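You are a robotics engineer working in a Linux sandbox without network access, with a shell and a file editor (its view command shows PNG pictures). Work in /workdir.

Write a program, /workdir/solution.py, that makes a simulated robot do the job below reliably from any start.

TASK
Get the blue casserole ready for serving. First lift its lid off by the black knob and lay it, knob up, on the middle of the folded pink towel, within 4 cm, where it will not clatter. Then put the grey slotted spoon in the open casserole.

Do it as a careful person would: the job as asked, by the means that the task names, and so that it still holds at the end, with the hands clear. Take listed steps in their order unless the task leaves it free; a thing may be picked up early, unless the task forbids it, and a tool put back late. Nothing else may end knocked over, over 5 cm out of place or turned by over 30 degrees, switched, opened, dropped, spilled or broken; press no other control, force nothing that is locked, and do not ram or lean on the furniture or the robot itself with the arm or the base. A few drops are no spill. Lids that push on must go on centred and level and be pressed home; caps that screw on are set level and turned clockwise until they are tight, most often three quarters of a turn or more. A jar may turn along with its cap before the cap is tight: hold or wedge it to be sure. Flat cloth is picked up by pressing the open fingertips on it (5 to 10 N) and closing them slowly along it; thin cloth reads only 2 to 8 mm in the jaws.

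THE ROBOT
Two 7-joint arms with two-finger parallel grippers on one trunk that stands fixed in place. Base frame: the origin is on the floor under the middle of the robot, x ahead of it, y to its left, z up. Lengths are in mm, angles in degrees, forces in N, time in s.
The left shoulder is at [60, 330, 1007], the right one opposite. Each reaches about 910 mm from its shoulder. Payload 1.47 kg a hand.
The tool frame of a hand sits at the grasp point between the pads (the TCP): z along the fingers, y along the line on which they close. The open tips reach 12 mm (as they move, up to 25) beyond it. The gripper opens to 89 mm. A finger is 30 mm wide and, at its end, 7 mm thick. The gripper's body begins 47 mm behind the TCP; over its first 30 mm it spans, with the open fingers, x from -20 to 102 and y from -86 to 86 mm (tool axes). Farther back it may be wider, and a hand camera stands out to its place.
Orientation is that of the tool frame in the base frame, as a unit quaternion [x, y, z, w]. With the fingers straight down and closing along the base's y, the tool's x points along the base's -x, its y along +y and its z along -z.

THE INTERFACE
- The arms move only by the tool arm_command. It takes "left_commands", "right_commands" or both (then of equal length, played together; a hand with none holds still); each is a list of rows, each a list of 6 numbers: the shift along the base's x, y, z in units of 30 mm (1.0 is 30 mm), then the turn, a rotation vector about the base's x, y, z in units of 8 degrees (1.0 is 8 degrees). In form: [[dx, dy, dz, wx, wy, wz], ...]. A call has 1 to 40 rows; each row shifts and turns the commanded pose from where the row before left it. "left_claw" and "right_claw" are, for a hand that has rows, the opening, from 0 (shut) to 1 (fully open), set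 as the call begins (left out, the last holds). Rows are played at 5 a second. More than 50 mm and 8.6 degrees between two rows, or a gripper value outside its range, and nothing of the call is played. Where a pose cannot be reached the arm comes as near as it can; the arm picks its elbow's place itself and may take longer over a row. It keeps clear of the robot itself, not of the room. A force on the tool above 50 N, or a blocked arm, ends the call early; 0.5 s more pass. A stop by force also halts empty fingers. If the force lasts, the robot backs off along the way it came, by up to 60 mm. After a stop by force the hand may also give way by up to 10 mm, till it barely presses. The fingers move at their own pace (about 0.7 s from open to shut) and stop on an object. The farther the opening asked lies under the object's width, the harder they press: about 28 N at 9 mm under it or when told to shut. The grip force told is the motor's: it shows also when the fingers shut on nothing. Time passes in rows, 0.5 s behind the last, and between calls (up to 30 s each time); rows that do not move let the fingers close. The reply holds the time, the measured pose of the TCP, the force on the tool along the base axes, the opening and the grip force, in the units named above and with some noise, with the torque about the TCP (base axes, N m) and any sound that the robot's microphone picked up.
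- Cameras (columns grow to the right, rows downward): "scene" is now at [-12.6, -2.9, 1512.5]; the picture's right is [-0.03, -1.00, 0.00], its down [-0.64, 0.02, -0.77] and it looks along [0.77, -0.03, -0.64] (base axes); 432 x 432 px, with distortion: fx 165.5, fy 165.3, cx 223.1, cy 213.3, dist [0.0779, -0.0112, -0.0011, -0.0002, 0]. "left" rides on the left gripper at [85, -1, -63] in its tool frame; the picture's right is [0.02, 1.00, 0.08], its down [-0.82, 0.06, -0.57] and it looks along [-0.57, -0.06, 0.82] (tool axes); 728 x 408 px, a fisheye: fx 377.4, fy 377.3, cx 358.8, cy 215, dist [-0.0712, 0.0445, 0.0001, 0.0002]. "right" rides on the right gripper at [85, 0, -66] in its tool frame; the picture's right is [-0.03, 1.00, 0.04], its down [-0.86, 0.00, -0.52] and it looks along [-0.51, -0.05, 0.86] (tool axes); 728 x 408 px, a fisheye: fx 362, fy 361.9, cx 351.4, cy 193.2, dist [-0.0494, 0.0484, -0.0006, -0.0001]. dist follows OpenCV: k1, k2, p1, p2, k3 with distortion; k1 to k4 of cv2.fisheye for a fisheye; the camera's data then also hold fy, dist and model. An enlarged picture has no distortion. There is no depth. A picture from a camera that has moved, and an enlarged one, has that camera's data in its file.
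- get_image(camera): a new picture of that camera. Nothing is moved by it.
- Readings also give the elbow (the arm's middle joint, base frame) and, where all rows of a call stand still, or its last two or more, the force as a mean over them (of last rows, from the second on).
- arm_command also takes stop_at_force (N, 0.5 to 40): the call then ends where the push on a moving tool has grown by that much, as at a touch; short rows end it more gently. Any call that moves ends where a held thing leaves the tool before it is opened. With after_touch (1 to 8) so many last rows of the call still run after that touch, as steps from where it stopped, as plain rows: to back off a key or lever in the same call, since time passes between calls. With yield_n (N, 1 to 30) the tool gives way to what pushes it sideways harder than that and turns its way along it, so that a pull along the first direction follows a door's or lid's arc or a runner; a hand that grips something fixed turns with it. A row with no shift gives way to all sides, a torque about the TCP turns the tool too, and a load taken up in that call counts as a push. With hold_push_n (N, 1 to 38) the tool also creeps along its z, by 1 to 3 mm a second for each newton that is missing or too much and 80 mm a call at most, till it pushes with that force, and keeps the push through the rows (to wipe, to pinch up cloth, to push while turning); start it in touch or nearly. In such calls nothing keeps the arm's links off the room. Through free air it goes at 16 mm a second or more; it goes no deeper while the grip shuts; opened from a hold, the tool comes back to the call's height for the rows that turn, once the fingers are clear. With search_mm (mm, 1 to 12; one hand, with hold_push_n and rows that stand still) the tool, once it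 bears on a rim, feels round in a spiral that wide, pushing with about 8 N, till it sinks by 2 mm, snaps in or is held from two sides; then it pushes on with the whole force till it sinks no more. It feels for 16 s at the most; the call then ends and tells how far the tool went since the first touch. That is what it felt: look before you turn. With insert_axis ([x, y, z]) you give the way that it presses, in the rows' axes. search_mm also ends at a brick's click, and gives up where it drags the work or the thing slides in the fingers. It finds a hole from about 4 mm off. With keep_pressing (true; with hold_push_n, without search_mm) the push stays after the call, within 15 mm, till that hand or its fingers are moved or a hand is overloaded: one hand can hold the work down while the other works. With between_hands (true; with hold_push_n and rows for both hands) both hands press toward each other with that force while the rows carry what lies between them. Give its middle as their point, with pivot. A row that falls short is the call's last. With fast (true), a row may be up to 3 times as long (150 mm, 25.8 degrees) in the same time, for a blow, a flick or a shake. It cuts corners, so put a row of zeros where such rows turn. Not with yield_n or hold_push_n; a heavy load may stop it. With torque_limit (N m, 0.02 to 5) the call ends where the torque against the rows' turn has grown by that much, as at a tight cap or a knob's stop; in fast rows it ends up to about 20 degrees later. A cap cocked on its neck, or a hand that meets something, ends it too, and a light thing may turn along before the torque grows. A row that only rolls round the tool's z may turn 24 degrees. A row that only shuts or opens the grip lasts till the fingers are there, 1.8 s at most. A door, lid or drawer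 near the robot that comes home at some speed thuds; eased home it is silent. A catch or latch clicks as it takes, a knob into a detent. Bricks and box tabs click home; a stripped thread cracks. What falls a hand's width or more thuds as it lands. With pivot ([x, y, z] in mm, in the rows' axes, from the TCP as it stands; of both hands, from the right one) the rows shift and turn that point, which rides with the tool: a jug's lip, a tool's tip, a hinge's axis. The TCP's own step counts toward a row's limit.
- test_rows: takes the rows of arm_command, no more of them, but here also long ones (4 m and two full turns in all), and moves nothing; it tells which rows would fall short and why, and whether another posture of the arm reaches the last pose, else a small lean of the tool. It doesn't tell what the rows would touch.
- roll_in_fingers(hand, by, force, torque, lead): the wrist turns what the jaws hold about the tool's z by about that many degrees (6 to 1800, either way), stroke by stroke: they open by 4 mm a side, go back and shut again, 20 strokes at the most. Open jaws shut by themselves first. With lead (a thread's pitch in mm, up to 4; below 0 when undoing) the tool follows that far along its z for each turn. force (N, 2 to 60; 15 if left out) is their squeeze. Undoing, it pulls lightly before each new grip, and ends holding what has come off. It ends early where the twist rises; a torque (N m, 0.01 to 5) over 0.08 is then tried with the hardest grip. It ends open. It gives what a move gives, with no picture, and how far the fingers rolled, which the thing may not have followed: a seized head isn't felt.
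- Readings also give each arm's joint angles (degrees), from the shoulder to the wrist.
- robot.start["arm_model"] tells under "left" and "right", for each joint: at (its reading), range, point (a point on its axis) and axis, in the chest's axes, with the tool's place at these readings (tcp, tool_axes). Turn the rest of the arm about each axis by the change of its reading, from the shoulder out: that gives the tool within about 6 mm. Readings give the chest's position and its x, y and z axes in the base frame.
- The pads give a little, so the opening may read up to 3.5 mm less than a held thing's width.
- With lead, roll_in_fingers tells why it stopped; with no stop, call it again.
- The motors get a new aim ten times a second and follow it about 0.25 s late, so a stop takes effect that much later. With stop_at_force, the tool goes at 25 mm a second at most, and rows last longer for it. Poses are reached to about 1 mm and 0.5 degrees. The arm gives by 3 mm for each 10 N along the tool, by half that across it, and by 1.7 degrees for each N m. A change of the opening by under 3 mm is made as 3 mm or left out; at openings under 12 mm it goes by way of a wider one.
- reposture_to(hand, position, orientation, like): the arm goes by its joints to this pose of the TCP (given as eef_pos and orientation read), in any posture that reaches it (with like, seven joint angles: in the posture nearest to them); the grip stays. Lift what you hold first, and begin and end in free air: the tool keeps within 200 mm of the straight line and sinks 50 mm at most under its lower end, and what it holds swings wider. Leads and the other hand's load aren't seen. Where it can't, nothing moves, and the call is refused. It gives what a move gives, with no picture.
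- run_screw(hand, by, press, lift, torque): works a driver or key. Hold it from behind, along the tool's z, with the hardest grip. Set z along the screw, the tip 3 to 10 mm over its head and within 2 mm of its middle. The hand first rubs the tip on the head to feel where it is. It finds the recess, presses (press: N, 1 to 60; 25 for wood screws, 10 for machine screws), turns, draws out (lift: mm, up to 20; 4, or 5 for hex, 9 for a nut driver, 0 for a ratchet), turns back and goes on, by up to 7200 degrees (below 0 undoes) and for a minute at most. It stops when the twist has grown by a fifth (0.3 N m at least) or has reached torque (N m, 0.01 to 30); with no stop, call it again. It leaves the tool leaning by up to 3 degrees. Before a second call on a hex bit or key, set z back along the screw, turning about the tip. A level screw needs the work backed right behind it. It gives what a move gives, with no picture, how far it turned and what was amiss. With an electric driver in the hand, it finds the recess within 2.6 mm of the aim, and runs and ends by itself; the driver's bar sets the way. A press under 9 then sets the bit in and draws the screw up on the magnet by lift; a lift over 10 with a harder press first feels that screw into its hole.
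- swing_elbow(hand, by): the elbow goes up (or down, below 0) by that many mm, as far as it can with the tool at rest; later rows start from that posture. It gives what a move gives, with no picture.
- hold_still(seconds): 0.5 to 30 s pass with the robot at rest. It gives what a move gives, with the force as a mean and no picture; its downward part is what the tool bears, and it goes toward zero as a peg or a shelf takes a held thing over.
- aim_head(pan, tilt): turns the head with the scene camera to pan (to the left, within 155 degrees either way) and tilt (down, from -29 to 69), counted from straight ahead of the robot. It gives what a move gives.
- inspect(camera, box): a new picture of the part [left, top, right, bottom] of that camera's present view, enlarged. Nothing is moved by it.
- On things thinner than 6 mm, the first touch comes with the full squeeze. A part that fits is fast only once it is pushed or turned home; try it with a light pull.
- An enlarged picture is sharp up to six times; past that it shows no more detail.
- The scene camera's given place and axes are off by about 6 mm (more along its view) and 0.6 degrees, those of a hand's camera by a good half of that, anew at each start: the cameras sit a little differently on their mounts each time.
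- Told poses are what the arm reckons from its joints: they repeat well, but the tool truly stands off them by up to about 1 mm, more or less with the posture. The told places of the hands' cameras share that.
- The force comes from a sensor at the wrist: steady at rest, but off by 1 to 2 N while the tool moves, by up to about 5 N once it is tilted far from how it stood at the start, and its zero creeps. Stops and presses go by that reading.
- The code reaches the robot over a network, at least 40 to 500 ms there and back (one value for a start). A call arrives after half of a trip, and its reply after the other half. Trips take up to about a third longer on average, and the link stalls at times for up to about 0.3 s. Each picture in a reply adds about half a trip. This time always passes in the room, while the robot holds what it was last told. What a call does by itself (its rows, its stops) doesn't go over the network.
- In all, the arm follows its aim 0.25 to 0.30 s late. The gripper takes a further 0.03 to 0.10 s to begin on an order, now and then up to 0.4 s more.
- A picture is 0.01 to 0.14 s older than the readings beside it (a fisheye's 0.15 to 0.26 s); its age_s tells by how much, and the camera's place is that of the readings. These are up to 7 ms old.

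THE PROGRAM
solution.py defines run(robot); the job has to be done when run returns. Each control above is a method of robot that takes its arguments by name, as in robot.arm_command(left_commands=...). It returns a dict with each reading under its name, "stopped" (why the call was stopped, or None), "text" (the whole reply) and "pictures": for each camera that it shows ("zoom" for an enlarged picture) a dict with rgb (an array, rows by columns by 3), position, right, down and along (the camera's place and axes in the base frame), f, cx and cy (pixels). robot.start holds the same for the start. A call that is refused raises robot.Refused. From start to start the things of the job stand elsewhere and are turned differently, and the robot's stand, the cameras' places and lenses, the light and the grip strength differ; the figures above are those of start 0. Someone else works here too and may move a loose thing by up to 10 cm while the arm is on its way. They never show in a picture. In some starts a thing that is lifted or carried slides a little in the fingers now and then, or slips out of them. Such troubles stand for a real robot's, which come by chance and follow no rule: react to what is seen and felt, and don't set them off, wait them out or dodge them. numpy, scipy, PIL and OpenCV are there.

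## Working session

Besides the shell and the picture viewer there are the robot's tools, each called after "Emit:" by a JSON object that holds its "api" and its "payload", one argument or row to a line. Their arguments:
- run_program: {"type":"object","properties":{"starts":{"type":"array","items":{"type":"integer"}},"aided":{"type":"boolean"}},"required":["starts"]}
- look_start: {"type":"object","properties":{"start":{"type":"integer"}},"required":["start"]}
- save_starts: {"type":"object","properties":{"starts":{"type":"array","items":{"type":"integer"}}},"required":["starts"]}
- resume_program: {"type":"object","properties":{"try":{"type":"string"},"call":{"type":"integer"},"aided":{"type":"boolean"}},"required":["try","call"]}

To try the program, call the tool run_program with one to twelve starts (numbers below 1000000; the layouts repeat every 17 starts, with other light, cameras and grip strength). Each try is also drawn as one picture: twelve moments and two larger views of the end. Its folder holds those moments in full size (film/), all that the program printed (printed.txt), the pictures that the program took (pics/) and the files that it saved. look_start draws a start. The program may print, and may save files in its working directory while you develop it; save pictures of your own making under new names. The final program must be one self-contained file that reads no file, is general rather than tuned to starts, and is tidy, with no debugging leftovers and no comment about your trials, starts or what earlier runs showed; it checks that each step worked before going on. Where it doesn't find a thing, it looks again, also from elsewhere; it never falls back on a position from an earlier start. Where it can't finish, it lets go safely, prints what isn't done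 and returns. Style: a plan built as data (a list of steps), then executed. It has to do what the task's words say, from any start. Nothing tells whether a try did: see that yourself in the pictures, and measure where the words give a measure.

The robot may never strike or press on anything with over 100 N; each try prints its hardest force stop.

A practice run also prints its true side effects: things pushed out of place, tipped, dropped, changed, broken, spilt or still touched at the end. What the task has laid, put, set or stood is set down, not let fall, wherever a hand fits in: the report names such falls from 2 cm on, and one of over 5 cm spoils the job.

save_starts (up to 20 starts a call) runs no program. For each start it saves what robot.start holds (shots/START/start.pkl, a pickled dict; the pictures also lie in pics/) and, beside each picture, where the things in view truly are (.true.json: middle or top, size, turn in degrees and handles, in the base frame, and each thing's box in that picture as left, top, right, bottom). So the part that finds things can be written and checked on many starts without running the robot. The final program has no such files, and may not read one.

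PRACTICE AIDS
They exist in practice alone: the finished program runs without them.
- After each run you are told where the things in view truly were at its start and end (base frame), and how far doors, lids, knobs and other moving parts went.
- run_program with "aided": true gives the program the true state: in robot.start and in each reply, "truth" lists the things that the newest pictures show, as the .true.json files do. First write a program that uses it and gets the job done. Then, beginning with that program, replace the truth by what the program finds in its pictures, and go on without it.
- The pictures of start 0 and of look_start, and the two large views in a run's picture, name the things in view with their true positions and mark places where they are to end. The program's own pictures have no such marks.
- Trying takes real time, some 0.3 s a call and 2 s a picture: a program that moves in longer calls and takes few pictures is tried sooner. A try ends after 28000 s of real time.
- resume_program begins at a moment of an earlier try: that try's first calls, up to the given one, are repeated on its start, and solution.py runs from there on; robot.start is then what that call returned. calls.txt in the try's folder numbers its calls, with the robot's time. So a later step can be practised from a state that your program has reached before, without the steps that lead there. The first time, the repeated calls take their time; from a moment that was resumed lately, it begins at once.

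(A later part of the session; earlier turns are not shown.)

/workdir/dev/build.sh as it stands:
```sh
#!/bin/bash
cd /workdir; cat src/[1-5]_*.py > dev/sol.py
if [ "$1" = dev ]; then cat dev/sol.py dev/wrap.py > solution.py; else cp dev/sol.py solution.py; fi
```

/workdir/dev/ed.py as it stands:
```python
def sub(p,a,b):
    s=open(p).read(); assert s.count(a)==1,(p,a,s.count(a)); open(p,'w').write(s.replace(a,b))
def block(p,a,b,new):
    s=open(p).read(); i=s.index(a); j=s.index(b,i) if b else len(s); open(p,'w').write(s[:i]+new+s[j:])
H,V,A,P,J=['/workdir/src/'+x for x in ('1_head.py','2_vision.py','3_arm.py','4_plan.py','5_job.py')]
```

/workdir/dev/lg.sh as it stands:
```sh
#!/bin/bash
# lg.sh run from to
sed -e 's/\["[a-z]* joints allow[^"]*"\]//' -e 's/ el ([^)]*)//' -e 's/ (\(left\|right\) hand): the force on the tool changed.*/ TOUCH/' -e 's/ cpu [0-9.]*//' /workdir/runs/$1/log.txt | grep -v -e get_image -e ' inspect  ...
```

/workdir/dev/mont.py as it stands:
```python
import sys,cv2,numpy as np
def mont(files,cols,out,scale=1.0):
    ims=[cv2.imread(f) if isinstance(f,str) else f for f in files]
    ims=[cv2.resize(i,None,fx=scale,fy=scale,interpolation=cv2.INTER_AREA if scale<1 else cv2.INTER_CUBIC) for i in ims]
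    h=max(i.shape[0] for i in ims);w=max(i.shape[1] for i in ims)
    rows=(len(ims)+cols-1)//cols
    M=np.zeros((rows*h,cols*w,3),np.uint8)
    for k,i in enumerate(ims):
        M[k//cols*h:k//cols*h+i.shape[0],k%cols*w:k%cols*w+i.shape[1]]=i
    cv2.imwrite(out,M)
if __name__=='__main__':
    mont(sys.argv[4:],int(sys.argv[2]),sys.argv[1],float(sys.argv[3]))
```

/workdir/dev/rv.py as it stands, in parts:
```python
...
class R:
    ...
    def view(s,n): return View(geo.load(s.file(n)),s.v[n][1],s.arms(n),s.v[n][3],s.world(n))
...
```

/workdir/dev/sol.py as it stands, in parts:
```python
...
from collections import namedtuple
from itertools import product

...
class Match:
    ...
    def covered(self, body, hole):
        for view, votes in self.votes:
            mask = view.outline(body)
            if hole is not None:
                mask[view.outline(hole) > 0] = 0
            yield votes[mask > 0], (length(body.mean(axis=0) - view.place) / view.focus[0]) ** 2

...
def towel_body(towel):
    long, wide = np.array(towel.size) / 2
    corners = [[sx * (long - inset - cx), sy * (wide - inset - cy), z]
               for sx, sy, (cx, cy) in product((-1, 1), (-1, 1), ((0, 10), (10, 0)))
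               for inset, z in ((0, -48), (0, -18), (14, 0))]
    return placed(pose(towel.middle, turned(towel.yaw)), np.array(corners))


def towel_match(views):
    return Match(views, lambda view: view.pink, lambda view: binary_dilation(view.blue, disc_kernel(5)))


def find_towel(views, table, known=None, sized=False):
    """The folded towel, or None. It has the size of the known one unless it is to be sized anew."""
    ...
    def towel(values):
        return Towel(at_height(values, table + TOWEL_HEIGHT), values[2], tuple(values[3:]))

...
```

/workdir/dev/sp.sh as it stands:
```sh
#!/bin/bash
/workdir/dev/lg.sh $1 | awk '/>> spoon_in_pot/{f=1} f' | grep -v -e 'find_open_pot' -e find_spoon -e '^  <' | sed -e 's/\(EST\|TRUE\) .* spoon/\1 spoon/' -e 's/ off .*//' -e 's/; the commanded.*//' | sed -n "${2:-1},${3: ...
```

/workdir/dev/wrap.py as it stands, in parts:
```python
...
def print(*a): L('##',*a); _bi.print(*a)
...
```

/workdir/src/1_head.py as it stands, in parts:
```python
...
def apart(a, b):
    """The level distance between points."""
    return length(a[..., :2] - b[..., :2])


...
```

Emit:
{"api": "run_program", "payload": {
  "starts": [5,8,14,16,12,7],
  "aided": true
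}}

```text
start 5: the program crashed; ended at 0 s after 0 calls; force stops 0; side effects: none; picture: runs/011_start5/film.png
truly, at the start (base frame, mm): casserole lid middle [792.0, -127.0, 994.0], turned -4.0 degrees; folded hand towel middle [622.0, -373.0, 884.0], turned -4.0 degrees; slotted spoon middle [739.0, 185.0, 869.0], turned 152.0 degrees; casserole middle [792.0, -127.0, 914.0], turned -4.0 degrees
truly, at the end (base frame, mm): casserole lid middle [792.0, -127.0, 994.0], turned -4.0 degrees; folded hand towel middle [622.0, -373.0, 884.0], turned -4.0 degrees; slotted spoon middle [739.0, 185.0, 869.0], turned 152.0 degrees; casserole middle [792.0, -127.0, 914.0], turned -4.0 degrees
Traceback (most recent call last):
  File "solution.py", line 1096, in <module>
    class Job:
  File "solution.py", line 1255, in Job
    @contextmanager
     ^^^^^^^^^^^^^^
NameError: name 'contextmanager' is not defined

start 8: the program crashed; ended at 0 s after 0 calls; force stops 0; side effects: none; picture: runs/011_start8/film.png
truly, at the start (base frame, mm): casserole lid middle [769.0, 4.0, 996.0], turned 160.0 degrees; folded hand towel middle [690.0, -313.0, 889.0], turned 177.0 degrees; slotted spoon middle [703.0, 335.0, 873.0], turned -172.0 degrees; casserole middle [769.0, 4.0, 918.0], turned 160.0 degrees
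truly, at the end (base frame, mm): casserole lid middle [769.0, 4.0, 996.0], turned 160.0 degrees; folded hand towel middle [690.0, -313.0, 889.0], turned 177.0 degrees; slotted spoon middle [703.0, 335.0, 873.0], turned -172.0 degrees; casserole middle [769.0, 4.0, 918.0], turned 160.0 degrees
Traceback (most recent call last):
  File "solution.py", line 1096, in <module>
    class Job:
  File "solution.py", line 1255, in Job
    @contextmanager
     ^^^^^^^^^^^^^^
NameError: name 'contextmanager' is not defined

start 14: the program crashed; ended at 0 s after 0 calls; force stops 0; side effects: none; picture: runs/011_start14/film.png
truly, at the start (base frame, mm): casserole lid middle [547.0, 482.0, 1001.0], turned -44.0 degrees; folded hand towel middle [686.0, 238.0, 893.0], turned -136.0 degrees; slotted spoon middle [268.0, 646.0, 878.0], turned 72.0 degrees; casserole middle [547.0, 482.0, 922.0], turned -44.0 degrees; donated book middle [497.0, 659.0, 1551.0], turned -46.0 degrees; donated book middle [554.0, 612.0, 1559.0], turned -46.0 degrees; donated book middle [597.0, 564.0, 1557.0], turned -46.0 degrees; donated book middle [570.0, 597.0, 1561.0], turned -46.0 degrees; donated book middle [516.0, 647.0, 1562.0], turned -46.0 degrees; donated book middle [537.0, 632.0, 1565.0], turned -46.0 degrees; donated book middle [622.0, 528.0, 1557.0], turned -46.0 degrees; donated book middle [483.0, 679.0, 1565.0], turned -46.0 degrees; donated book middle [639.0, 512.0, 1558.0], turned -46.0 degrees; donated book middle [613.0, 552.0, 1568.0], turned -46.0 degrees; donated book middle [589.0, 587.0, 1571.0], turned -46.0 degrees; donated book middle [654.0, 489.0, 1554.0], turned -46.0 degrees
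truly, at the end (base frame, mm): casserole lid middle [547.0, 482.0, 1001.0], turned -44.0 degrees; folded hand towel middle [686.0, 238.0, 893.0], turned -136.0 degrees; slotted spoon middle [268.0, 646.0, 878.0], turned 72.0 degrees; casserole middle [547.0, 482.0, 922.0], turned -44.0 degrees; donated book middle [497.0, 659.0, 1551.0], turned -46.0 degrees; donated book middle [554.0, 612.0, 1559.0], turned -46.0 degrees; donated book middle [597.0, 564.0, 1557.0], turned -46.0 degrees; donated book middle [570.0, 597.0, 1561.0], turned -46.0 degrees; donated book middle [516.0, 647.0, 1562.0], turned -46.0 degrees; donated book middle [537.0, 632.0, 1565.0], turned -46.0 degrees; donated book middle [622.0, 528.0, 1557.0], turned -46.0 degrees; donated book middle [483.0, 679.0, 1565.0], turned -46.0 degrees; donated book middle [639.0, 512.0, 1558.0], turned -46.0 degrees; donated book middle [613.0, 552.0, 1568.0], turned -46.0 degrees; donated book middle [589.0, 587.0, 1571.0], turned -46.0 degrees; donated book middle [654.0, 489.0, 1554.0], turned -46.0 degrees
Traceback (most recent call last):
  File "solution.py", line 1096, in <module>
    class Job:
  File "solution.py", line 1255, in Job
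    @contextmanager
     ^^^^^^^^^^^^^^
NameError: name 'contextmanager' is not defined

start 16: the program crashed; ended at 0 s after 0 calls; force stops 0; side effects: none; picture: runs/011_start16/film.png
truly, at the start (base frame, mm): casserole lid middle [551.0, 586.0, 1000.0], turned -132.0 degrees; folded hand towel middle [696.0, 319.0, 892.0], turned -133.0 degrees; slotted spoon middle [420.0, 714.0, 877.0], turned -128.0 degrees; casserole middle [551.0, 586.0, 921.0], turned -132.0 degrees
truly, at the end (base frame, mm): casserole lid middle [551.0, 586.0, 1000.0], turned -132.0 degrees; folded hand towel middle [696.0, 319.0, 892.0], turned -133.0 degrees; slotted spoon middle [420.0, 714.0, 877.0], turned -128.0 degrees; casserole middle [551.0, 586.0, 921.0], turned -132.0 degrees
Traceback (most recent call last):
  File "solution.py", line 1096, in <module>
    class Job:
  File "solution.py", line 1255, in Job
    @contextmanager
     ^^^^^^^^^^^^^^
NameError: name 'contextmanager' is not defined

start 12: the program crashed; ended at 0 s after 0 calls; force stops 0; side effects: none; picture: runs/011_start12/film.png
truly, at the start (base frame, mm): casserole lid middle [715.0, 75.0, 984.0], turned -2.0 degrees; folded hand towel middle [722.0, -239.0, 885.0], turned 18.0 degrees; slotted spoon middle [755.0, 248.0, 869.0], turned 5.0 degrees; casserole middle [715.0, 75.0, 910.0], turned -2.0 degrees
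truly, at the end (base frame, mm): casserole lid middle [715.0, 75.0, 984.0], turned -2.0 degrees; folded hand towel middle [722.0, -239.0, 885.0], turned 18.0 degrees; slotted spoon middle [755.0, 248.0, 869.0], turned 5.0 degrees; casserole middle [715.0, 75.0, 910.0], turned -2.0 degrees
Traceback (most recent call last):
  File "solution.py", line 1096, in <module>
    class Job:
  File "solution.py", line 1255, in Job
    @contextmanager
     ^^^^^^^^^^^^^^
NameError: name 'contextmanager' is not defined

start 7: the program crashed; ended at 0 s after 0 calls; force stops 0; side effects: none; picture: runs/011_start7/film.png
truly, at the start (base frame, mm): casserole lid middle [721.0, -53.0, 991.0], turned -164.0 degrees; folded hand towel middle [640.0, -361.0, 893.0], turned 175.0 degrees; slotted spoon middle [652.0, 264.0, 877.0], turned 154.0 degrees; casserole middle [721.0, -53.0, 918.0], turned -164.0 degrees; pad coffee maker lid latch middle [594.0, 478.0, 1114.0], slid to 0.0 (shut 0.0, open 20.0); pad coffee maker brew button middle [600.0, 474.0, 1084.0], slid to -0.0 (shut 0.0, open 3.0)
truly, at the end (base frame, mm): casserole lid middle [721.0, -53.0, 991.0], turned -164.0 degrees; folded hand towel middle [640.0, -361.0, 893.0], turned 175.0 degrees; slotted spoon middle [652.0, 264.0, 877.0], turned 154.0 degrees; casserole middle [721.0, -53.0, 918.0], turned -164.0 degrees; pad coffee maker lid latch middle [594.0, 478.0, 1114.0], slid to 0.0 (shut 0.0, open 20.0); pad coffee maker brew button middle [600.0, 474.0, 1084.0], slid to -0.0 (shut 0.0, open 3.0)
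truly, parts that move: pad coffee maker lid latch slides from 0 (shut) to 20 (open) mm: 0 at the start, 0 to 0 on the way, 0 at the end; pad coffee maker brew button slides from 0 (shut) to 3 (open) mm: -0 at the start, -0 to -0 on the way, -0 at the end
Traceback (most recent call last):
  File "solution.py", line 1096, in <module>
    class Job:
  File "solution.py", line 1255, in Job
    @contextmanager
     ^^^^^^^^^^^^^^
NameError: name 'contextmanager' is not defined
```

```bash
cd /workdir/dev && python - <<'E'
from ed import *
sub(H,'from itertools import product','from contextlib import contextmanager\nfrom itertools import product')
E
cat > lint.py <<'E'
import ast,builtins,dis,types,re,sol
src=open('/workdir/dev/sol.py').read()
def walk(c):
    for i in dis.get_instructions(c):
        if i.opname=='LOAD_GLOBAL' and not hasattr(sol,i.argval) and not hasattr(builtins,i.argval): print('undefined',i.argval,c.co_name)
    for k in c.co_consts:
        if isinstance(k,types.CodeType): walk(k)
walk(compile(src,'s','exec'))
t=ast.parse(src)
names=[n.name for n in ast.walk(t) if isinstance(n,(ast.FunctionDef,ast.ClassDef))]+[k for k in vars(sol) if not k.startswith('__')]
for n in sorted(set(names)):
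    if len(re.findall(r'\b'+n+r'\b',src))<2 and n!='run': print('unused',n)
defined=set(names)|{n.attr for n in ast.walk(t) if isinstance(n,ast.Attribute) and isinstance(n.ctx,ast.Store)}
for n in ast.walk(t):
    if isinstance(n,ast.Attribute):
        o=n.value; o=o.id if isinstance(o,ast.Name) else o.attr if isinstance(o,ast.Attribute) else ''
        if o in('self','world','arm','view','job','Job') and n.attr not in defined: print('no attr',o,n.attr,n.lineno)
print(src.count('\n'),'lines;',sum(len(l)>120 for l in src.split('\n')),'over 120')
E
echo 'cd dev; python lint.py' >> build.sh; ./build.sh dev; python mc.py 0 5 8 14
```

```text
1529 lines; 17 over 120
5 l along   41 tilt -30 lean  -0 flip 1 yaw  152->-144 slope  0 room  31 cost 33 RELAY [735.5 100. ] 3.4s
8 l along  114 tilt -15 lean -12 flip 1 yaw -172-> 130 slope 32 room  19 cost 14  0.1s
14 l along   39 tilt -15 lean   0 flip 0 yaw   72->  50 slope  0 room  29 cost 0  0.9s
```

Emit:
{"api": "run_program", "payload": {
  "starts": [5,8,14,16,12,7],
  "aided": true
}}

```text
start 5: the program ran to its end; ended at 231 s after 112 calls; force stops 0; side effects: none; picture: runs/012_start5/film.png
truly, at the start (base frame, mm): casserole lid middle [792.0, -127.0, 994.0], turned -4.0 degrees; folded hand towel middle [622.0, -373.0, 884.0], turned -4.0 degrees; slotted spoon middle [739.0, 185.0, 869.0], turned 152.0 degrees; casserole middle [792.0, -127.0, 914.0], turned -4.0 degrees
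truly, at the end (base frame, mm): casserole lid middle [622.0, -366.0, 943.0], turned -24.0 degrees; folded hand towel middle [621.0, -373.0, 884.0], turned -4.0 degrees; slotted spoon middle [822.0, -102.0, 939.0], turned -139.0 degrees; casserole middle [792.0, -127.0, 914.0], turned -4.0 degrees; pad coffee maker lid latch middle [597.0, 466.0, 1105.0], slid to 0.0 (shut 0.0, open 20.0); pad coffee maker brew button middle [602.0, 462.0, 1075.0], slid to -0.0 (shut 0.0, open 3.0); pad coffee maker lid middle [670.0, 510.0, 1115.0], turned to -0.0 degrees (shut 0.0, open 100.0); water tank middle [688.0, 383.0, 961.0], turned 175.0 degrees; warming plate switch middle [617.0, 407.0, 887.0], slid to 0.0 (shut 0.0, open 20.0); pad coffee maker middle [700.0, 460.0, 982.0], turned -95.0 degrees; coffee jug middle [645.0, 510.0, 939.0], turned -95.0 degrees; coffee pad middle [555.0, 395.0, 861.0], turned 159.0 degrees; spray bottle trigger middle [808.0, -509.0, 1083.0], turned to -0.0 degrees (shut 0.0, open 20.0); coffee pad middle [563.0, 484.0, 861.0], turned 175.0 degrees; spray bottle middle [776.0, -526.0, 992.0], turned -152.0 degrees; coffee pad middle [570.0, 562.0, 861.0], turned 175.0 degrees
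truly, parts that move: pad coffee maker lid latch slides from 0 (shut) to 20 (open) mm: 0 at the start, 0 to 0 on the way, 0 at the end; pad coffee maker brew button slides from 0 (shut) to 3 (open) mm: -0 at the start, -0 to -0 on the way, -0 at the end; pad coffee maker lid turns from 0 (shut) to 100 (open) degrees: -0 at the start, -0 to -0 on the way, -0 at the end; warming plate switch slides from 0 (shut) to 20 (open) mm: 0 at the start, 0 to 0 on the way, 0 at the end; spray bottle trigger turns from 0 (shut) to 20 (open) degrees: -0 at the start, -0 to -0 on the way, -0 at the end
Setback while trying to put the spoon in the casserole: the spoon has slipped out of the fingers
Done: the lid lies on the towel and the spoon is in the casserole.

start 8: the program ran to its end; ended at 137 s after 76 calls; force stops 0; side effects: none; picture: runs/012_start8/film.png
truly, at the start (base frame, mm): casserole lid middle [769.0, 4.0, 996.0], turned 160.0 degrees; folded hand towel middle [690.0, -313.0, 889.0], turned 177.0 degrees; slotted spoon middle [703.0, 335.0, 873.0], turned -172.0 degrees; casserole middle [769.0, 4.0, 918.0], turned 160.0 degrees
truly, at the end (base frame, mm): casserole lid middle [687.0, -313.0, 947.0], turned 136.0 degrees; folded hand towel middle [690.0, -313.0, 889.0], turned 177.0 degrees; slotted spoon middle [796.0, -24.0, 943.0], turned 130.0 degrees; casserole middle [769.0, 4.0, 918.0], turned 160.0 degrees; pad coffee maker lid latch middle [606.0, 524.0, 1110.0], slid to 0.0 (shut 0.0, open 20.0); pad coffee maker brew button middle [611.0, 520.0, 1080.0], slid to -0.0 (shut 0.0, open 3.0); pad coffee maker lid middle [677.0, 571.0, 1120.0], turned to -0.0 degrees (shut 0.0, open 100.0); water tank middle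 [700.0, 445.0, 966.0], turned 177.0 degrees; spray bottle trigger middle [822.0, -455.0, 1087.0], turned to -0.0 degrees (shut 0.0, open 20.0); warming plate switch middle [628.0, 466.0, 891.0], slid to 0.0 (shut 0.0, open 20.0); coffee pad middle [563.0, 454.0, 866.0], turned -160.0 degrees; pad coffee maker middle [708.0, 522.0, 987.0], turned -93.0 degrees; coffee jug middle [652.0, 570.0, 944.0], turned -93.0 degrees; coffee pad middle [571.0, 541.0, 866.0], turned 177.0 degrees; spray bottle middle [810.0, -490.0, 997.0], turned -109.0 degrees; coffee pad middle [570.0, 639.0, 866.0], turned 162.0 degrees
truly, parts that move: pad coffee maker lid latch slides from 0 (shut) to 20 (open) mm: 0 at the start, 0 to 0 on the way, 0 at the end; pad coffee maker brew button slides from 0 (shut) to 3 (open) mm: -0 at the start, -0 to -0 on the way, -0 at the end; pad coffee maker lid turns from 0 (shut) to 100 (open) degrees: -0 at the start, -0 to -0 on the way, -0 at the end; warming plate switch slides from 0 (shut) to 20 (open) mm: 0 at the start, 0 to 0 on the way, 0 at the end; spray bottle trigger turns from 0 (shut) to 20 (open) degrees: -0 at the start, -0 to -0 on the way, -0 at the end
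Done: the lid lies on the towel and the spoon is in the casserole.

start 14: the program ran to its end; ended at 169 s after 85 calls; force stops 0; side effects: none; picture: runs/012_start14/film.png
truly, at the start (base frame, mm): casserole lid middle [547.0, 482.0, 1001.0], turned -44.0 degrees; folded hand towel middle [686.0, 238.0, 893.0], turned -136.0 degrees; slotted spoon middle [268.0, 646.0, 878.0], turned 72.0 degrees; casserole middle [547.0, 482.0, 922.0], turned -44.0 degrees; donated book middle [497.0, 659.0, 1551.0], turned -46.0 degrees; donated book middle [554.0, 612.0, 1559.0], turned -46.0 degrees; donated book middle [597.0, 564.0, 1557.0], turned -46.0 degrees; donated book middle [570.0, 597.0, 1561.0], turned -46.0 degrees; donated book middle [516.0, 647.0, 1562.0], turned -46.0 degrees; donated book middle [537.0, 632.0, 1565.0], turned -46.0 degrees; donated book middle [622.0, 528.0, 1557.0], turned -46.0 degrees; donated book middle [483.0, 679.0, 1565.0], turned -46.0 degrees; donated book middle [639.0, 512.0, 1558.0], turned -46.0 degrees; donated book middle [613.0, 552.0, 1568.0], turned -46.0 degrees; donated book middle [589.0, 587.0, 1571.0], turned -46.0 degrees; donated book middle [654.0, 489.0, 1554.0], turned -46.0 degrees
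truly, at the end (base frame, mm): casserole lid middle [692.0, 222.0, 952.0], turned -72.0 degrees; folded hand towel middle [686.0, 238.0, 893.0], turned -137.0 degrees; slotted spoon middle [529.0, 448.0, 947.0], turned 61.0 degrees; casserole middle [547.0, 482.0, 922.0], turned -44.0 degrees; water tank middle [145.0, 769.0, 971.0], turned -136.0 degrees; donated book middle [497.0, 659.0, 1551.0], turned -46.0 degrees; donated book middle [451.0, 716.0, 1563.0], turned -46.0 degrees; donated book middle [418.0, 751.0, 1557.0], turned -46.0 degrees; donated book middle [483.0, 679.0, 1565.0], turned -46.0 degrees; donated book middle [468.0, 704.0, 1564.0], turned -46.0 degrees; donated book middle [516.0, 647.0, 1562.0], turned -46.0 degrees; donated book middle [439.0, 734.0, 1565.0], turned -46.0 degrees; donated book middle [364.0, 787.0, 1550.0], turned -46.0 degrees; donated book middle [537.0, 632.0, 1565.0], turned -46.0 degrees; donated book middle [554.0, 612.0, 1559.0], turned -46.0 degrees; donated book middle [399.0, 779.0, 1564.0], turned -46.0 degrees
truly, parts that move: spray bottle trigger turns from 0 (shut) to 20 (open) degrees: -0 at the start, -0 to -0 on the way, -0 at the end; pad coffee maker lid turns from 0 (shut) to 100 (open) degrees: -0 at the start, -0 to -0 on the way, -0 at the end; pad coffee maker brew button slides from 0 (shut) to 3 (open) mm: -0 at the start, -0 to -0 on the way, -0 at the end; warming plate switch slides from 0 (shut) to 20 (open) mm: 0 at the start, 0 to 0 on the way, 0 at the end; pad coffee maker lid latch slides from 0 (shut) to 20 (open) mm: 0 at the start, 0 to 0 on the way, 0 at the end; hand vacuum power button slides from 0 (shut) to 2 (open) mm: -0 at the start, -0 to -0 on the way, -0 at the end
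Setback while trying to put the spoon in the casserole: the spoon isn't under the hand
Done: the lid lies on the towel and the spoon is in the casserole.

start 16: the program ran to its end; ended at 394 s after 241 calls; force stops 0; side effects: none; picture: runs/012_start16/film.png
truly, at the start (base frame, mm): casserole lid middle [551.0, 586.0, 1000.0], turned -132.0 degrees; folded hand towel middle [696.0, 319.0, 892.0], turned -133.0 degrees; slotted spoon middle [420.0, 714.0, 877.0], turned -128.0 degrees; casserole middle [551.0, 586.0, 921.0], turned -132.0 degrees
truly, at the end (base frame, mm): casserole lid middle [699.0, 307.0, 951.0], turned -158.0 degrees; folded hand towel middle [697.0, 318.0, 892.0], turned -133.0 degrees; slotted spoon middle [420.0, 714.0, 877.0], turned -128.0 degrees; casserole middle [551.0, 586.0, 921.0], turned -132.0 degrees; spray bottle trigger middle [918.0, 342.0, 1091.0], turned to -0.0 degrees (shut 0.0, open 20.0); spray bottle middle [918.0, 306.0, 1000.0], turned -90.0 degrees; donated book middle [709.0, 520.0, 1551.0], turned -43.0 degrees; donated book middle [745.0, 489.0, 1560.0], turned -43.0 degrees; donated book middle [727.0, 503.0, 1560.0], turned -43.0 degrees; donated book middle [691.0, 544.0, 1558.0], turned -43.0 degrees; donated book middle [649.0, 568.0, 1553.0], turned -43.0 degrees; donated book middle [678.0, 561.0, 1566.0], turned -43.0 degrees
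truly, parts that move: spray bottle trigger turns from 0 (shut) to 20 (open) degrees: -0 at the start, -0 to -0 on the way, -0 at the end
Not done: lay the lid on the middle of the towel; put the spoon in the casserole; see that the lid is still on the towel; take the hands clear

start 12: the program ran to its end; ended at 182 s after 94 calls; force stops 0; side effects: none; picture: runs/012_start12/film.png
truly, at the start (base frame, mm): casserole lid middle [715.0, 75.0, 984.0], turned -2.0 degrees; folded hand towel middle [722.0, -239.0, 885.0], turned 18.0 degrees; slotted spoon middle [755.0, 248.0, 869.0], turned 5.0 degrees; casserole middle [715.0, 75.0, 910.0], turned -2.0 degrees
truly, at the end (base frame, mm): casserole lid middle [717.0, -231.0, 941.0], turned -25.0 degrees; folded hand towel middle [722.0, -239.0, 885.0], turned 18.0 degrees; slotted spoon middle [680.0, 82.0, 934.0], turned -11.0 degrees; casserole middle [715.0, 75.0, 910.0], turned -2.0 degrees; pad coffee maker lid latch middle [578.0, 576.0, 1106.0], slid to 0.0 (shut 0.0, open 20.0); pad coffee maker brew button middle [584.0, 572.0, 1076.0], slid to -0.0 (shut 0.0, open 3.0); pad coffee maker lid middle [647.0, 627.0, 1116.0], turned to -0.0 degrees (shut 0.0, open 100.0); water tank middle [677.0, 503.0, 962.0], turned -179.0 degrees; warming plate switch middle [604.0, 520.0, 888.0], slid to 0.0 (shut 0.0, open 20.0); coffee pad middle [545.0, 505.0, 862.0], turned -173.0 degrees; spray bottle trigger middle [911.0, -376.0, 1083.0], turned to -0.0 degrees (shut 0.0, open 20.0); pad coffee maker middle [681.0, 581.0, 983.0], turned -89.0 degrees; coffee jug middle [621.0, 625.0, 940.0], turned -89.0 degrees; coffee pad middle [543.0, 591.0, 862.0], turned -179.0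 degrees; spray bottle middle [881.0, -396.0, 993.0], turned -146.0 degrees; coffee pad middle [542.0, 669.0, 862.0], turned -179.0 degrees
truly, parts that move: pad coffee maker lid latch slides from 0 (shut) to 20 (open) mm: 0 at the start, 0 to 0 on the way, 0 at the end; pad coffee maker brew button slides from 0 (shut) to 3 (open) mm: -0 at the start, -0 to -0 on the way, -0 at the end; pad coffee maker lid turns from 0 (shut) to 100 (open) degrees: -0 at the start, -0 to -0 on the way, -0 at the end; warming plate switch slides from 0 (shut) to 20 (open) mm: 0 at the start, 0 to 0 on the way, 0 at the end; spray bottle trigger turns from 0 (shut) to 20 (open) degrees: -0 at the start, -0 to -0 on the way, -0 at the end
Setback while trying to put the spoon in the casserole: the spoon has slipped out of the fingers
Done: the lid lies on the towel and the spoon is in the casserole.

start 7: the program ran to its end; ended at 119 s after 74 calls; force stops 0; side effects: none; picture: runs/012_start7/film.png
truly, at the start (base frame, mm): casserole lid middle [721.0, -53.0, 991.0], turned -164.0 degrees; folded hand towel middle [640.0, -361.0, 893.0], turned 175.0 degrees; slotted spoon middle [652.0, 264.0, 877.0], turned 154.0 degrees; casserole middle [721.0, -53.0, 918.0], turned -164.0 degrees; pad coffee maker lid latch middle [594.0, 478.0, 1114.0], slid to 0.0 (shut 0.0, open 20.0); pad coffee maker brew button middle [600.0, 474.0, 1084.0], slid to -0.0 (shut 0.0, open 3.0)
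truly, at the end (base frame, mm): casserole lid middle [639.0, -361.0, 949.0], turned 170.0 degrees; folded hand towel middle [640.0, -361.0, 893.0], turned 175.0 degrees; slotted spoon middle [737.0, -85.0, 941.0], turned 120.0 degrees; casserole middle [721.0, -53.0, 918.0], turned -164.0 degrees; pad coffee maker brew button middle [600.0, 474.0, 1084.0], slid to -0.0 (shut 0.0, open 3.0); pad coffee maker lid middle [668.0, 522.0, 1124.0], turned to -0.0 degrees (shut 0.0, open 100.0); water tank middle [684.0, 395.0, 970.0], turned 175.0 degrees; warming plate switch middle [613.0, 420.0, 896.0], slid to 0.0 (shut 0.0, open 20.0); pad coffee maker middle [697.0, 472.0, 991.0], turned -95.0 degrees; coffee jug middle [642.0, 522.0, 948.0], turned -95.0 degrees; coffee pad middle [553.0, 419.0, 870.0], turned 175.0 degrees; coffee pad middle [561.0, 497.0, 870.0], turned 175.0 degrees; spray bottle trigger middle [842.0, -543.0, 1092.0], turned to -0.0 degrees (shut 0.0, open 20.0); coffee pad middle [568.0, 574.0, 870.0], turned 175.0 degrees; spray bottle middle [805.0, -549.0, 1001.0], turned -170.0 degrees; donated book middle [807.0, -249.0, 1552.0], turned -95.0 degrees
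truly, parts that move: pad coffee maker lid latch slides from 0 (shut) to 20 (open) mm: 0 at the start, 0 to 0 on the way, 0 at the end; pad coffee maker brew button slides from 0 (shut) to 3 (open) mm: -0 at the start, -0 to -0 on the way, -0 at the end; pad coffee maker lid turns from 0 (shut) to 100 (open) degrees: -0 at the start, -0 to -0 on the way, -0 at the end; warming plate switch slides from 0 (shut) to 20 (open) mm: 0 at the start, 0 to 0 on the way, 0 at the end; spray bottle trigger turns from 0 (shut) to 20 (open) degrees: -0 at the start, -0 to -0 on the way, -0 at the end
Done: the lid lies on the towel and the spoon is in the casserole.
```

```bash
cd /workdir && dev/lg.sh 012_start16 1 110 | grep -v '^ *[0-9]' | sed -e 's/ spoon.*//' | sed -n 12,75p; dev/lg.sh 012_start14 1 80 | grep -v '^ *[0-9]' | sed -e 's/ spoon.*//' | sed -n 12,52p
```

```text
>> lid_on_towel
      . knob_fit (547.4,583.4,1024.5) 
      . find_towel towel (691,317,921) y48 (224,164) 
  < lid_on_towel False
      EST  pot (547,583,865) R123.2 y48 knob (547,583,1024) sl0 towel (691,317,921) y48 (224,164) off (-12,-4,0) (0,0,0) (0,0,0)
>> reach_for_knob
      . knob_fit (547.6,583.7,1024.5) 
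  < reach_for_knob 
      EST  pot (548,584,865) R123.2 y48 knob (548,584,1024) sl0 towel (691,317,921) y48 (224,164) off (-12,-4,0) (0,0,0) (0,0,0)
>> grip_knob
  < grip_knob 
      EST  pot (548,584,863) R123.2 y48 knob (548,584,1022) sl0 towel (691,317,919) y48 (224,164) off (-12,-4,-2) (0,0,-2) (0,0,0)
>> lift_lid
  < lift_lid 
      EST  pot (548,584,863) R123.2 y48 knob (547,584,1054) sl0 towel (691,317,919) y48 (224,164) off (-12,-4,-2) (0,0,-2) (0,0,0)
      TRUE pot (551,586) 866.0 R 122.5 y -132.0 knob (552,586,1056) sl 1 towel (696,319,892) y -133.0
>> carry_lid
      . find_open_pot None 
      . find_towel towel (689,311,919) y46 (224,164) 
      . find_open_pot None 
      . find_towel towel (691,310,919) y44 (224,164) 
  < carry_lid 
      EST  pot (548,584,863) R123.2 y48 knob (692,317,1053) sl0 towel (691,317,919) y48 (224,164) off (-12,-4,-2) (0,0,-2) (0,0,0)
      TRUE pot (551,586) 866.0 R 122.5 y -132.0 knob (697,316,1055) sl 1 towel (696,319,892) y -133.0
>> lay_lid
  < lay_lid 
      EST  pot (548,584,863) R123.2 y48 knob (692,316,973) sl1 towel (691,317,919) y48 (224,164) off (-12,-4,-2) (0,0,-2) (0,0,0)
      TRUE pot (551,586) 866.0 R 122.5 y -132.0 knob (697,316,975) sl 0 towel (696,319,892) y -133.0
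>> lid_on_towel
      . knob_fit (691.3,315.9,965.6) 
      . find_open_pot None 
      . find_towel towel (691,270,919) y138 (224,164) 
  < lid_on_towel False
      EST  pot (548,584,863) R123.2 y48 knob (691,316,966) sl1 towel (691,270,919) y138 (224,164) off (-12,-4,-2) (0,0,-2) (0,0,0)
>> reach_for_knob
      . knob_fit (689.8,316.3,965.6) 
  < reach_for_knob 
      EST  pot (548,584,863) R123.2 y48 knob (690,316,966) sl1 towel (691,270,919) y138 (224,164) off (-12,-4,-2) (0,0,-2) (0,0,0)
>> grip_knob
  < grip_knob 
      TRUE pot (551,586) 866.0 R 122.5 y -132.0 knob (697,317,975) sl 0 towel (696,319,892) y -133.0
>> lift_lid
  < lift_lid 
      EST  pot (548,584,863) R123.2 y48 knob (690,317,1000) sl0 towel (691,270,919) y138 (224,164) off (-12,-4,-2) (0,0,-2) (0,0,0)
      TRUE pot (551,586) 866.0 R 122.5 y -132.0 knob (697,317,1003) sl 0 towel (696,319,892) y -133.0
>> carry_lid
      . find_open_pot None 
      . find_towel towel (690,311,919) y46 (224,164) 
      . find_open_pot None 
      . find_towel towel (690,311,919) y46 (224,164) 
  < carry_lid 
      EST  pot (548,584,863) R123.2 y48 knob (690,311,1000) sl0 towel (690,311,919) y46 (224,164) off (-12,-4,-2) (0,0,-2) (0,0,0)
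      TRUE pot (551,586) 866.0 R 122.5 y -132.0 knob (697,311,1002) sl 0 towel (696,319,892) y -133.0
>> lay_lid
>> lid_on_towel
      . knob_fit (551.9,482.7,1020.2) 
      . find_towel towel (692,234,916) y44 (226,165) 
  < lid_on_towel False
      EST  pot (552,483,860) R123.9 y136 knob (552,483,1020) sl0 towel (692,234,916) y44 (226,165) off (-8,2,0) (0,0,0) (0,0,0)
>> reach_for_knob
      . knob_fit (549.7,481.8,1020.2) 
  < reach_for_knob 
      EST  pot (550,482,860) R123.9 y136 knob (550,482,1020) sl0 towel (692,234,916) y44 (226,165) off (-8,2,0) (0,0,0) (0,0,0)
>> grip_knob
  < grip_knob 
      EST  pot (550,482,865) R123.9 y136 knob (550,482,1025) sl0 towel (692,234,921) y44 (226,165) off (-8,2,5) (0,0,5) (0,0,0)
      TRUE pot (547,482) 867.0 R 122.5 y -44.0 knob (547,481,1025) sl 0 towel (686,238,893) y -136.0
>> lift_lid
  < lift_lid 
      EST  pot (550,482,865) R123.9 y136 knob (550,482,1056) sl0 towel (692,234,921) y44 (226,165) off (-8,2,5) (0,0,5) (0,0,0)
      TRUE pot (547,482) 867.0 R 122.5 y -44.0 knob (547,481,1056) sl 0 towel (686,238,893) y -136.0
>> carry_lid
      . find_open_pot None 
      . find_towel towel (684,224,921) y40 (226,165) 
      . find_open_pot None 
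      . find_towel towel (692,230,921) y40 (226,165) 
  < carry_lid 
      EST  pot (550,482,865) R123.9 y136 knob (696,222,1056) sl0 towel (692,234,921) y44 (226,165) off (-8,2,5) (0,0,5) (0,0,0)
      TRUE pot (547,482) 867.0 R 122.5 y -44.0 knob (693,223,1057) sl 1 towel (686,238,893) y -136.0
>> lay_lid
  < lay_lid 
      EST  pot (550,482,865) R123.9 y136 knob (696,222,979) sl0 towel (692,234,921) y44 (226,165) off (-8,2,5) (0,0,5) (0,0,0)
      TRUE pot (547,482) 867.0 R 122.5 y -44.0 knob (692,222,976) sl 0 towel (686,238,893) y -137.0
>> lid_on_towel
      . knob_fit (697.1,221.2,966.1) 
      . find_open_pot (553.7,478.8,865.1) 
      . find_towel towel (691,228,921) y39 (226,165) 
  < lid_on_towel True
      EST  pot (550,482,865) R123.9 y136 knob (697,221,966) sl2 towel (692,234,921) y44 (226,165) off (-8,2,5) (0,0,5) (0,0,0)
>>
      . best_spoon None 
      . best_spoon None 
```

```bash
cd /workdir/dev && cat > t12.py <<'E'
from rv import *
for run in sys.argv[1:]:
    r=R(run); ks=list(r.v); out=[]
    for i,k in enumerate(ks[:24]):
        if r.v[k][1]!='scene' or r.v[k][4]['covered'] or r.v[k][4]['spoon'] is not None: continue
        v=r.view(k); w=v.world
        vs=[v]+([r.view(ks[i-1])] if r.v[k][6] is None and r.v[ks[i-1]][1]!='scene' else [])
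        for vv in ([v],vs)[:len(vs)]:
            t=find_towel(vv,w.table,w.towel); m=towel_match(vv)
            net=lambda t: sum(x.sum()*s for x,s in m.covered(towel_body(t),None))
            out.append('%d%s: '%(k,'+' if len(vv)>1 else '')+('None' if t is None else 'd%.0f %.0f/%.0f'%(apart(t.middle,w.towel.middle),net(t)-net(w.towel),net(t))))
    print(run,' | '.join(out))
E
python t12.py 012_start{16,14,5,8,12,7} 008_start{0,1,2,3,6}
```

```text
012_start16 24: d6 1053/21564 | 26: d7 783/17277 | 40: d47 870/5433 | 40+: d6 394/3021 | 51: d41 196/9457 | 53: d0 15/9314 | 67: d45 540/5216 | 67+: d0 13/2801 | 78: d1 51/9058 | 80: d42 563/10114 | 82: d3 199/9407
012_start14 24: d13 780/19855 | 26: d5 545/16453 | 44: d7 496/4791 | 44+: d3 408/2993 | 46: d5 433/4767 | 46+: d4 367/2996
012_start5 25: d0 0/9444 | 27: d2 125/18670 | 41: d2 143/5154 | 41+: d3 147/3155 | 44: d4 219/5047 | 44+: d2 -358/2469
012_start8 25: d2 124/3506 | 27: d1 304/23292 | 41: d0 208/7077 | 41+: d1 218/4965 | 44: d1 214/7060 | 44+: d2 148/4867
012_start12 25: None | 29: d45 9772/25311 | 31: d3 185/20365 | 43: d2 200/6173 | 43+: d4 284/4609 | 46: d1 277/6000 | 46+: d5 288/4370
012_start7 25: d3 163/4457 | 27: d4 683/27446 | 39: d5 338/11163 | 39+: d3 266/9387 | 42: d6 382/11095 | 42+: d2 253/9227
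008_start0 24: d7 576/5156 | 26: d1 409/23675 | 38: d2 497/8781 | 38+: d1 401/6732 | 41: d4 768/8665 | 41+: d4 296/6239
008_start1 24: d2 373/15492 | 26: d0 407/21299 | 40: d2 442/6254 | 40+: d1 395/4108 | 43: d2 419/6313 | 43+: d1 376/4186
008_start2 24: d1 51/32025 | 26: d1 116/21943 | 39: d0 45/4788 | 39+: d2 43/3096 | 42: d1 90/4465 | 42+: d3 36/2725
008_start3 24: None | 28: d0 0/22880 | 46: d0 8/5360 | 46+: d9 -62/3250 | 49: d2 73/4784 | 49+: d9 244/2915
008_start6 24: d2 123/8276 | 26: d2 266/20229 | 40: d3 170/6692 | 40+: d2 104/4548 | 43: d4 259/6560 | 43+: d3 160/4357
```

```bash
cd /workdir && for s in 5 12 14; do echo == $s; dev/sp.sh 012_start$s | grep -e plan_carry -e '##' -e 'left the tool' -e TRUE -e 'plan_route' -e ' 3 (' | cut -c1-170; done
```

```text
== 5
      . plan_carry carry left cost 33 room 52 hold (41,0,21) (-30,-0) rest True end (709,128,867) yaw -132 
      TRUE spoon (832,137,866) 153.0 1 [857.0, 881.0]
      . plan_route carry left cost 2 room 56 hold (41,0,21) (-30,-0) rest True end (709,128,867) yaw -132 
      TRUE spoon (708,128,1013) -131.0 0 [1004.0, 1028.0]
    63 t123.2 l n23 3 (681.8,96.9,889.1) q (38,38,-12,82,-26,56,91) F (-0.1,0.1,1.0) T (0.02,0.05,-0.03) w 21.3 stopped in row 16 TOUCH
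      TRUE spoon (708,128,866) -131.0 0 [857.0, 881.0]
      . plan_carry carry right cost 12 room 16 hold (86,0,21) (-30,-0) rest False end (863,-5,991) yaw -120 
      TRUE spoon (706,129,866) -131.0 8 [853.0, 885.0]
      . plan_route carry right cost 5 room 16 hold (86,0,21) (-30,-0) rest False end (863,-5,991) yaw -120 
    80 t163.5 r n25  (648.4,63.6,951.2) q (22,30,12,91,6,31,-22) F (-0.1,0.0,-0.2) T (0.00,-0.05,-0.01) w 0.0 stopped in row 5 (right hand): the held thing left the tool
      TRUE spoon (704,132,866) -130.0 16 [848.0, 890.0]
## Setback while trying to put the spoon in the casserole: the spoon has slipped out of the fingers
      . plan_carry carry right cost 4 room 33 hold (84,0,21) (-22,-0) rest False end (900,-36,991) yaw -140 
      TRUE spoon (704,133,866) -131.0 18 [848.0, 891.0]
      . plan_route carry right cost 2 room 33 hold (84,0,21) (-22,-0) rest False end (900,-36,991) yaw -140 
      TRUE spoon (910,-28,1150) -140.0 35 [993.0, 1201.0]
    100 t209.2 r n24 3 (837.1,-89.1,968.8) q (-2,48,27,73,21,16,-50) F (-0.3,-0.2,0.1) T (0.04,-0.10,0.03) w 9.1 stopped in row 16 TOUCH
      TRUE spoon (894,-41,987) -139.0 33 [843.0, 1036.0]
## Done: the lid lies on the towel and the spoon is in the casserole.
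== 12
      . plan_carry carry left cost 11 room 20 hold (-36,0,21) (30,0) rest False end (582,101,984) yaw -10 
      TRUE spoon (659,235,866) 5.0 2 [857.0, 881.0]
      . plan_route carry left cost 0 room 20 hold (-36,0,21) (30,0) rest False end (582,101,984) yaw -10 
    61 t112.5 l n21  (623.1,232.1,970.1) q (0,3,11,124,-19,25,30) F (1.5,-1.0,-0.8) T (0.13,0.15,0.11) w 0.0 stopped in row 6 (left hand): the held thing left the tool
      TRUE spoon (655,237,866) 5.0 0 [858.0, 880.0]
## Setback while trying to put the spoon in the casserole: the spoon has slipped out of the fingers
      . plan_carry carry left cost 10 room 21 hold (-36,0,21) (30,0) rest False end (582,101,984) yaw -10 
      TRUE spoon (655,234,866) 6.0 1 [857.0, 881.0]
      . plan_route carry left cost 0 room 19 hold (-36,0,21) (30,0) rest False end (582,101,984) yaw -10 
      TRUE spoon (537,109,1001) -9.0 9 [959.0, 1024.0]
    81 t158.4 l n24 3 (562.3,104.0,1022.8) q (11,16,15,88,-4,77,16) F (0.8,0.0,1.0) T (0.00,0.04,0.00) w 23.2 stopped in row 15 TOUCH
      TRUE spoon (594,98,978) -11.0 29 [852.0, 1016.0]
## Done: the lid lies on the towel and the spoon is in the casserole.
== 14
      . plan_carry carry left cost 0 room 29 hold (39,0,20) (-15,0) rest False end (480,362,998) yaw 60 
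      TRUE spoon (294,497,875) 77.0 16 [858.0, 899.0]
## Setback while trying to put the spoon in the casserole: the spoon isn't under the hand
      . plan_carry carry left cost 1 room 29 hold (39,0,20) (-15,0) rest False end (480,362,998) yaw 60 
      TRUE spoon (295,497,875) 77.0 17 [858.0, 899.0]
      . plan_route carry left cost 0 room 29 hold (39,0,20) (-15,0) rest False end (480,362,998) yaw 60 
      TRUE spoon (459,322,1021) 62.0 16 [1003.0, 1044.0]
    73 t142.3 l n24 3 (501.5,399.8,996.7) q (-23,24,-1,86,26,108,35) F (-2.2,0.9,2.5) T (0.18,-0.42,0.27) w 21.7 stopped in row 16 TOUCH
      TRUE spoon (484,367,994) 61.0 33 [852.0, 1043.0]
## Done: the lid lies on the towel and the spoon is in the casserole.
```

```bash
cd /workdir && dev/lg.sh 012_start5 | grep -E '^ +(7[5-9]|80|9[1-6]) ' | cut -c1-160;  dev/lg.sh 012_start12 | grep -E '^ +(5[6-9]|6[01]|7[2-7]) ' | cut -c1-160; cat > solution.py <<'E'
import numpy as np
def run(robot):
    s=robot.start; h='left' if s['left_gripper_width']<40 else 'right'
    for i in range(7):
        r=robot.arm_command(**{h+'_commands':[[0,0,0.2*(i>0),0,0,0]]*2+[[0]*6]})
        p=robot.get_image(camera=h)
        t=[t for t in p['truth'] if t['name']=='slotted spoon']
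        print(r[h+'_eef_pos'][2],r[h+'_gripper_width'],r[h+'_grip_force'],t and (t[0]['handles'][0][2],t[0]['centre'][2],t[0]['tilt']),bool(r['stopped']))
        if r['stopped']: break
E
```

```text
    75 t153.3 r n2  (649.1,63.1,925.7) q (23,32,12,93,6,28,-23) F (0.3,-0.1,-0.4) T (0.03,-0.02,0.03) w 29.6  
    76 t155.7 r n8 6 (648.8,64.4,895.7) q (22,34,12,94,6,24,-24) F (0.4,0.3,-0.2) T (-0.04,0.00,0.01) w 29.6  
    77 t158.6 r n14 4 (648.8,63.4,886.3) q (22,35,12,94,6,23,-24) F (0.1,0.1,0.6) T (-0.02,-0.01,0.01) w 29.6 stopped in row 11 TOUCH
    78 t159.8 r n2  (648.8,63.4,888.5) q (22,35,12,94,6,23,-24) F (0.4,-0.1,-0.3) T (0.02,0.00,0.02) w 29.6  
    79 t161.8 r n5  (648.8,63.5,888.6) q (22,35,12,94,6,23,-24) F (0.3,-0.1,-0.4) T (0.04,-0.02,-0.01) w 9.1  
    80 t163.5 r n25  (648.4,63.6,951.2) q (22,30,12,91,6,31,-22) F (-0.1,0.0,-0.2) T (0.00,-0.05,-0.01) w 0.0 stopped in row 5 (right hand): the held thing left
    91 t185.7 r n4  (645.7,65.5,927.2) q (23,34,12,84,-0,40,-17) F (-0.3,0.1,-0.2) T (-0.01,-0.08,-0.01) w 29.6  
    92 t188.1 r n8 6 (644.6,65.3,895.8) q (24,36,12,87,-1,36,-17) F (0.0,0.1,-0.1) T (-0.01,-0.04,0.00) w 29.6  
    93 t191.0 r n14 4 (644.4,65.5,886.3) q (24,37,12,87,-1,35,-17) F (-0.2,0.0,0.5) T (-0.01,-0.06,0.01) w 29.6 stopped in row 11 TOUCH
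    94 t192.2 r n2  (644.5,65.3,888.1) q (24,37,12,87,-1,35,-17) F (-0.1,0.0,-0.2) T (0.01,-0.05,-0.01) w 29.6  
    95 t194.4 r n5  (644.5,65.3,888.0) q (24,37,12,87,-1,35,-17) F (-0.1,0.0,-0.2) T (0.01,-0.02,0.00) w 9.1  
    96 t200.5 r n26  (842.4,-84.4,1121.7) q (3,44,20,55,16,34,-38) F (0.2,0.2,-1.2) T (0.00,-0.07,-0.01) w 9.1  
    56 t101.6 l n2  (623.4,232.3,925.1) q (1,8,9,127,-27,18,38) F (1.2,-0.9,-0.5) T (0.12,0.14,0.10) w 45.2  
    57 t104.1 l n8 6 (623.6,232.5,894.5) q (2,11,7,128,-32,14,42) F (1.6,-0.9,-0.5) T (0.12,0.18,0.10) w 45.2  
    58 t106.8 l n13 4 (623.6,232.2,886.1) q (3,12,6,128,-34,13,44) F (1.3,-0.9,-0.1) T (0.14,0.17,0.11) w 45.2 stopped in row 9 TOUCH
    59 t108.1 l n2  (623.6,232.4,888.5) q (3,12,6,128,-34,13,44) F (1.5,-0.8,-0.3) T (0.11,0.18,0.09) w 45.2  
    60 t110.5 l n5  (623.7,232.4,888.3) q (3,12,6,128,-34,14,44) F (1.5,-0.8,-0.4) T (0.11,0.18,0.12) w 23.6  
    61 t112.5 l n21  (623.1,232.1,970.1) q (0,3,11,124,-19,25,30) F (1.5,-1.0,-0.8) T (0.13,0.15,0.11) w 0.0 stopped in row 6 (left hand): the held thing left t
    72 t136.1 l n4  (621.1,230.5,924.9) q (1,7,9,127,-27,19,39) F (1.6,-1.0,-0.4) T (0.13,0.18,0.11) w 44.8  
    73 t138.7 l n8 6 (621.1,230.0,894.8) q (3,11,6,127,-35,15,46) F (1.6,-1.2,-0.8) T (0.16,0.16,0.13) w 44.8  
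    74 t141.6 l n14 4 (621.6,230.5,886.2) q (3,12,6,127,-35,14,46) F (1.3,-0.8,-0.2) T (0.11,0.14,0.10) w 44.8 stopped in row 10 TOUCH
    75 t143.0 l n2  (621.7,230.6,888.3) q (3,12,6,127,-35,15,46) F (1.3,-1.0,-0.4) T (0.13,0.15,0.10) w 44.8  
    76 t145.3 l n5  (621.8,230.6,888.3) q (3,12,6,127,-35,15,46) F (1.6,-0.9,-0.7) T (0.13,0.16,0.12) w 23.6  
    77 t150.2 l n20  (503.7,114.9,1026.9) q (10,-17,17,135,-8,32,24) F (1.2,-1.0,-1.3) T (0.12,0.19,0.07) w 23.6  
```

Emit:
{"api": "resume_program", "payload": {
  "try": "012_start5",
  "call": 79,
  "aided": true
}}

```text
start 5: the program ran to its end; ended at 166 s after 4 calls; force stops 0; side effects: none; picture: runs/013_start5/film.png
truly, at the start (base frame, mm): casserole lid middle [792.0, -127.0, 994.0], turned -4.0 degrees; folded hand towel middle [622.0, -373.0, 884.0], turned -4.0 degrees; slotted spoon middle [739.0, 185.0, 869.0], turned 152.0 degrees; casserole middle [792.0, -127.0, 914.0], turned -4.0 degrees
truly, at the end (base frame, mm): casserole lid middle [622.0, -366.0, 943.0], turned -24.0 degrees; folded hand towel middle [621.0, -373.0, 884.0], turned -4.0 degrees; slotted spoon middle [639.0, 49.0, 869.0], turned -130.0 degrees; casserole middle [792.0, -127.0, 914.0], turned -4.0 degrees; pad coffee maker lid latch middle [597.0, 466.0, 1105.0], slid to 0.0 (shut 0.0, open 20.0); pad coffee maker brew button middle [602.0, 462.0, 1075.0], slid to -0.0 (shut 0.0, open 3.0); pad coffee maker lid middle [670.0, 510.0, 1115.0], turned to -0.0 degrees (shut 0.0, open 100.0); water tank middle [688.0, 383.0, 961.0], turned 175.0 degrees; warming plate switch middle [617.0, 407.0, 887.0], slid to 0.0 (shut 0.0, open 20.0); pad coffee maker middle [700.0, 460.0, 982.0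], turned -95.0 degrees; coffee jug middle [645.0, 510.0, 939.0], turned -95.0 degrees; coffee pad middle [555.0, 395.0, 861.0], turned 159.0 degrees; coffee pad middle [563.0, 484.0, 861.0], turned 175.0 degrees; coffee pad middle [570.0, 562.0, 861.0], turned 175.0 degrees; hand vacuum middle [719.0, 249.0, 523.0], turned -66.0 degrees
truly, parts that move: pad coffee maker lid latch slides from 0 (shut) to 20 (open) mm: 0 at the start, 0 to 0 on the way, 0 at the end; pad coffee maker brew button slides from 0 (shut) to 3 (open) mm: -0 at the start, -0 to -0 on the way, -0 at the end; pad coffee maker lid turns from 0 (shut) to 100 (open) degrees: -0 at the start, -0 to -0 on the way, -0 at the end; warming plate switch slides from 0 (shut) to 20 (open) mm: 0 at the start, 0 to 0 on the way, 0 at the end; spray bottle trigger turns from 0 (shut) to 20 (open) degrees: -0 at the start, -0 to -0 on the way, -0 at the end
888.5 9.1 27.8 (866.0, 869.0, 8) False
900.8 0.0 22.6 (866.0, 869.0, 0) True
```

```bash
cd /workdir && cat > solution.py <<'E'
import numpy as np
def run(robot):
    s=robot.start; h='left' if s['left_gripper_width']<60 else 'right'; z0=s[h+'_eef_pos'][2]; w0=s[h+'_gripper_width']
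    def go(dz,claw=None,n=2):
        k={h+'_commands':[[0,0,dz/30/n,0,0,0]]*n+[[0]*6]*3}
        if claw is not None: k[h+'_claw']=claw/89
        return robot.arm_command(**k)
    r=s
    for up in (2.2,2.2,1.0,2.2,4,5.5,7):
        r=go(z0+up-r[h+'_eef_pos'][2],w0); r=go(0,0); w=r[h+'_gripper_width']; z=r[h+'_eef_pos'][2]-z0
        r=go(16); p=robot.get_image(camera=h)
        t=[t for t in p['truth'] if t['name']=='slotted spoon']
        print('%.1f'%z,w,r[h+'_gripper_width'],t and (t[0]['handles'][0][2],t[0]['centre'][2],t[0]['tilt']),bool(r['stopped']))
        if not r['stopped']: r=go(-16)
        r=go(0,w0)
E
```

```text
(no output)
```

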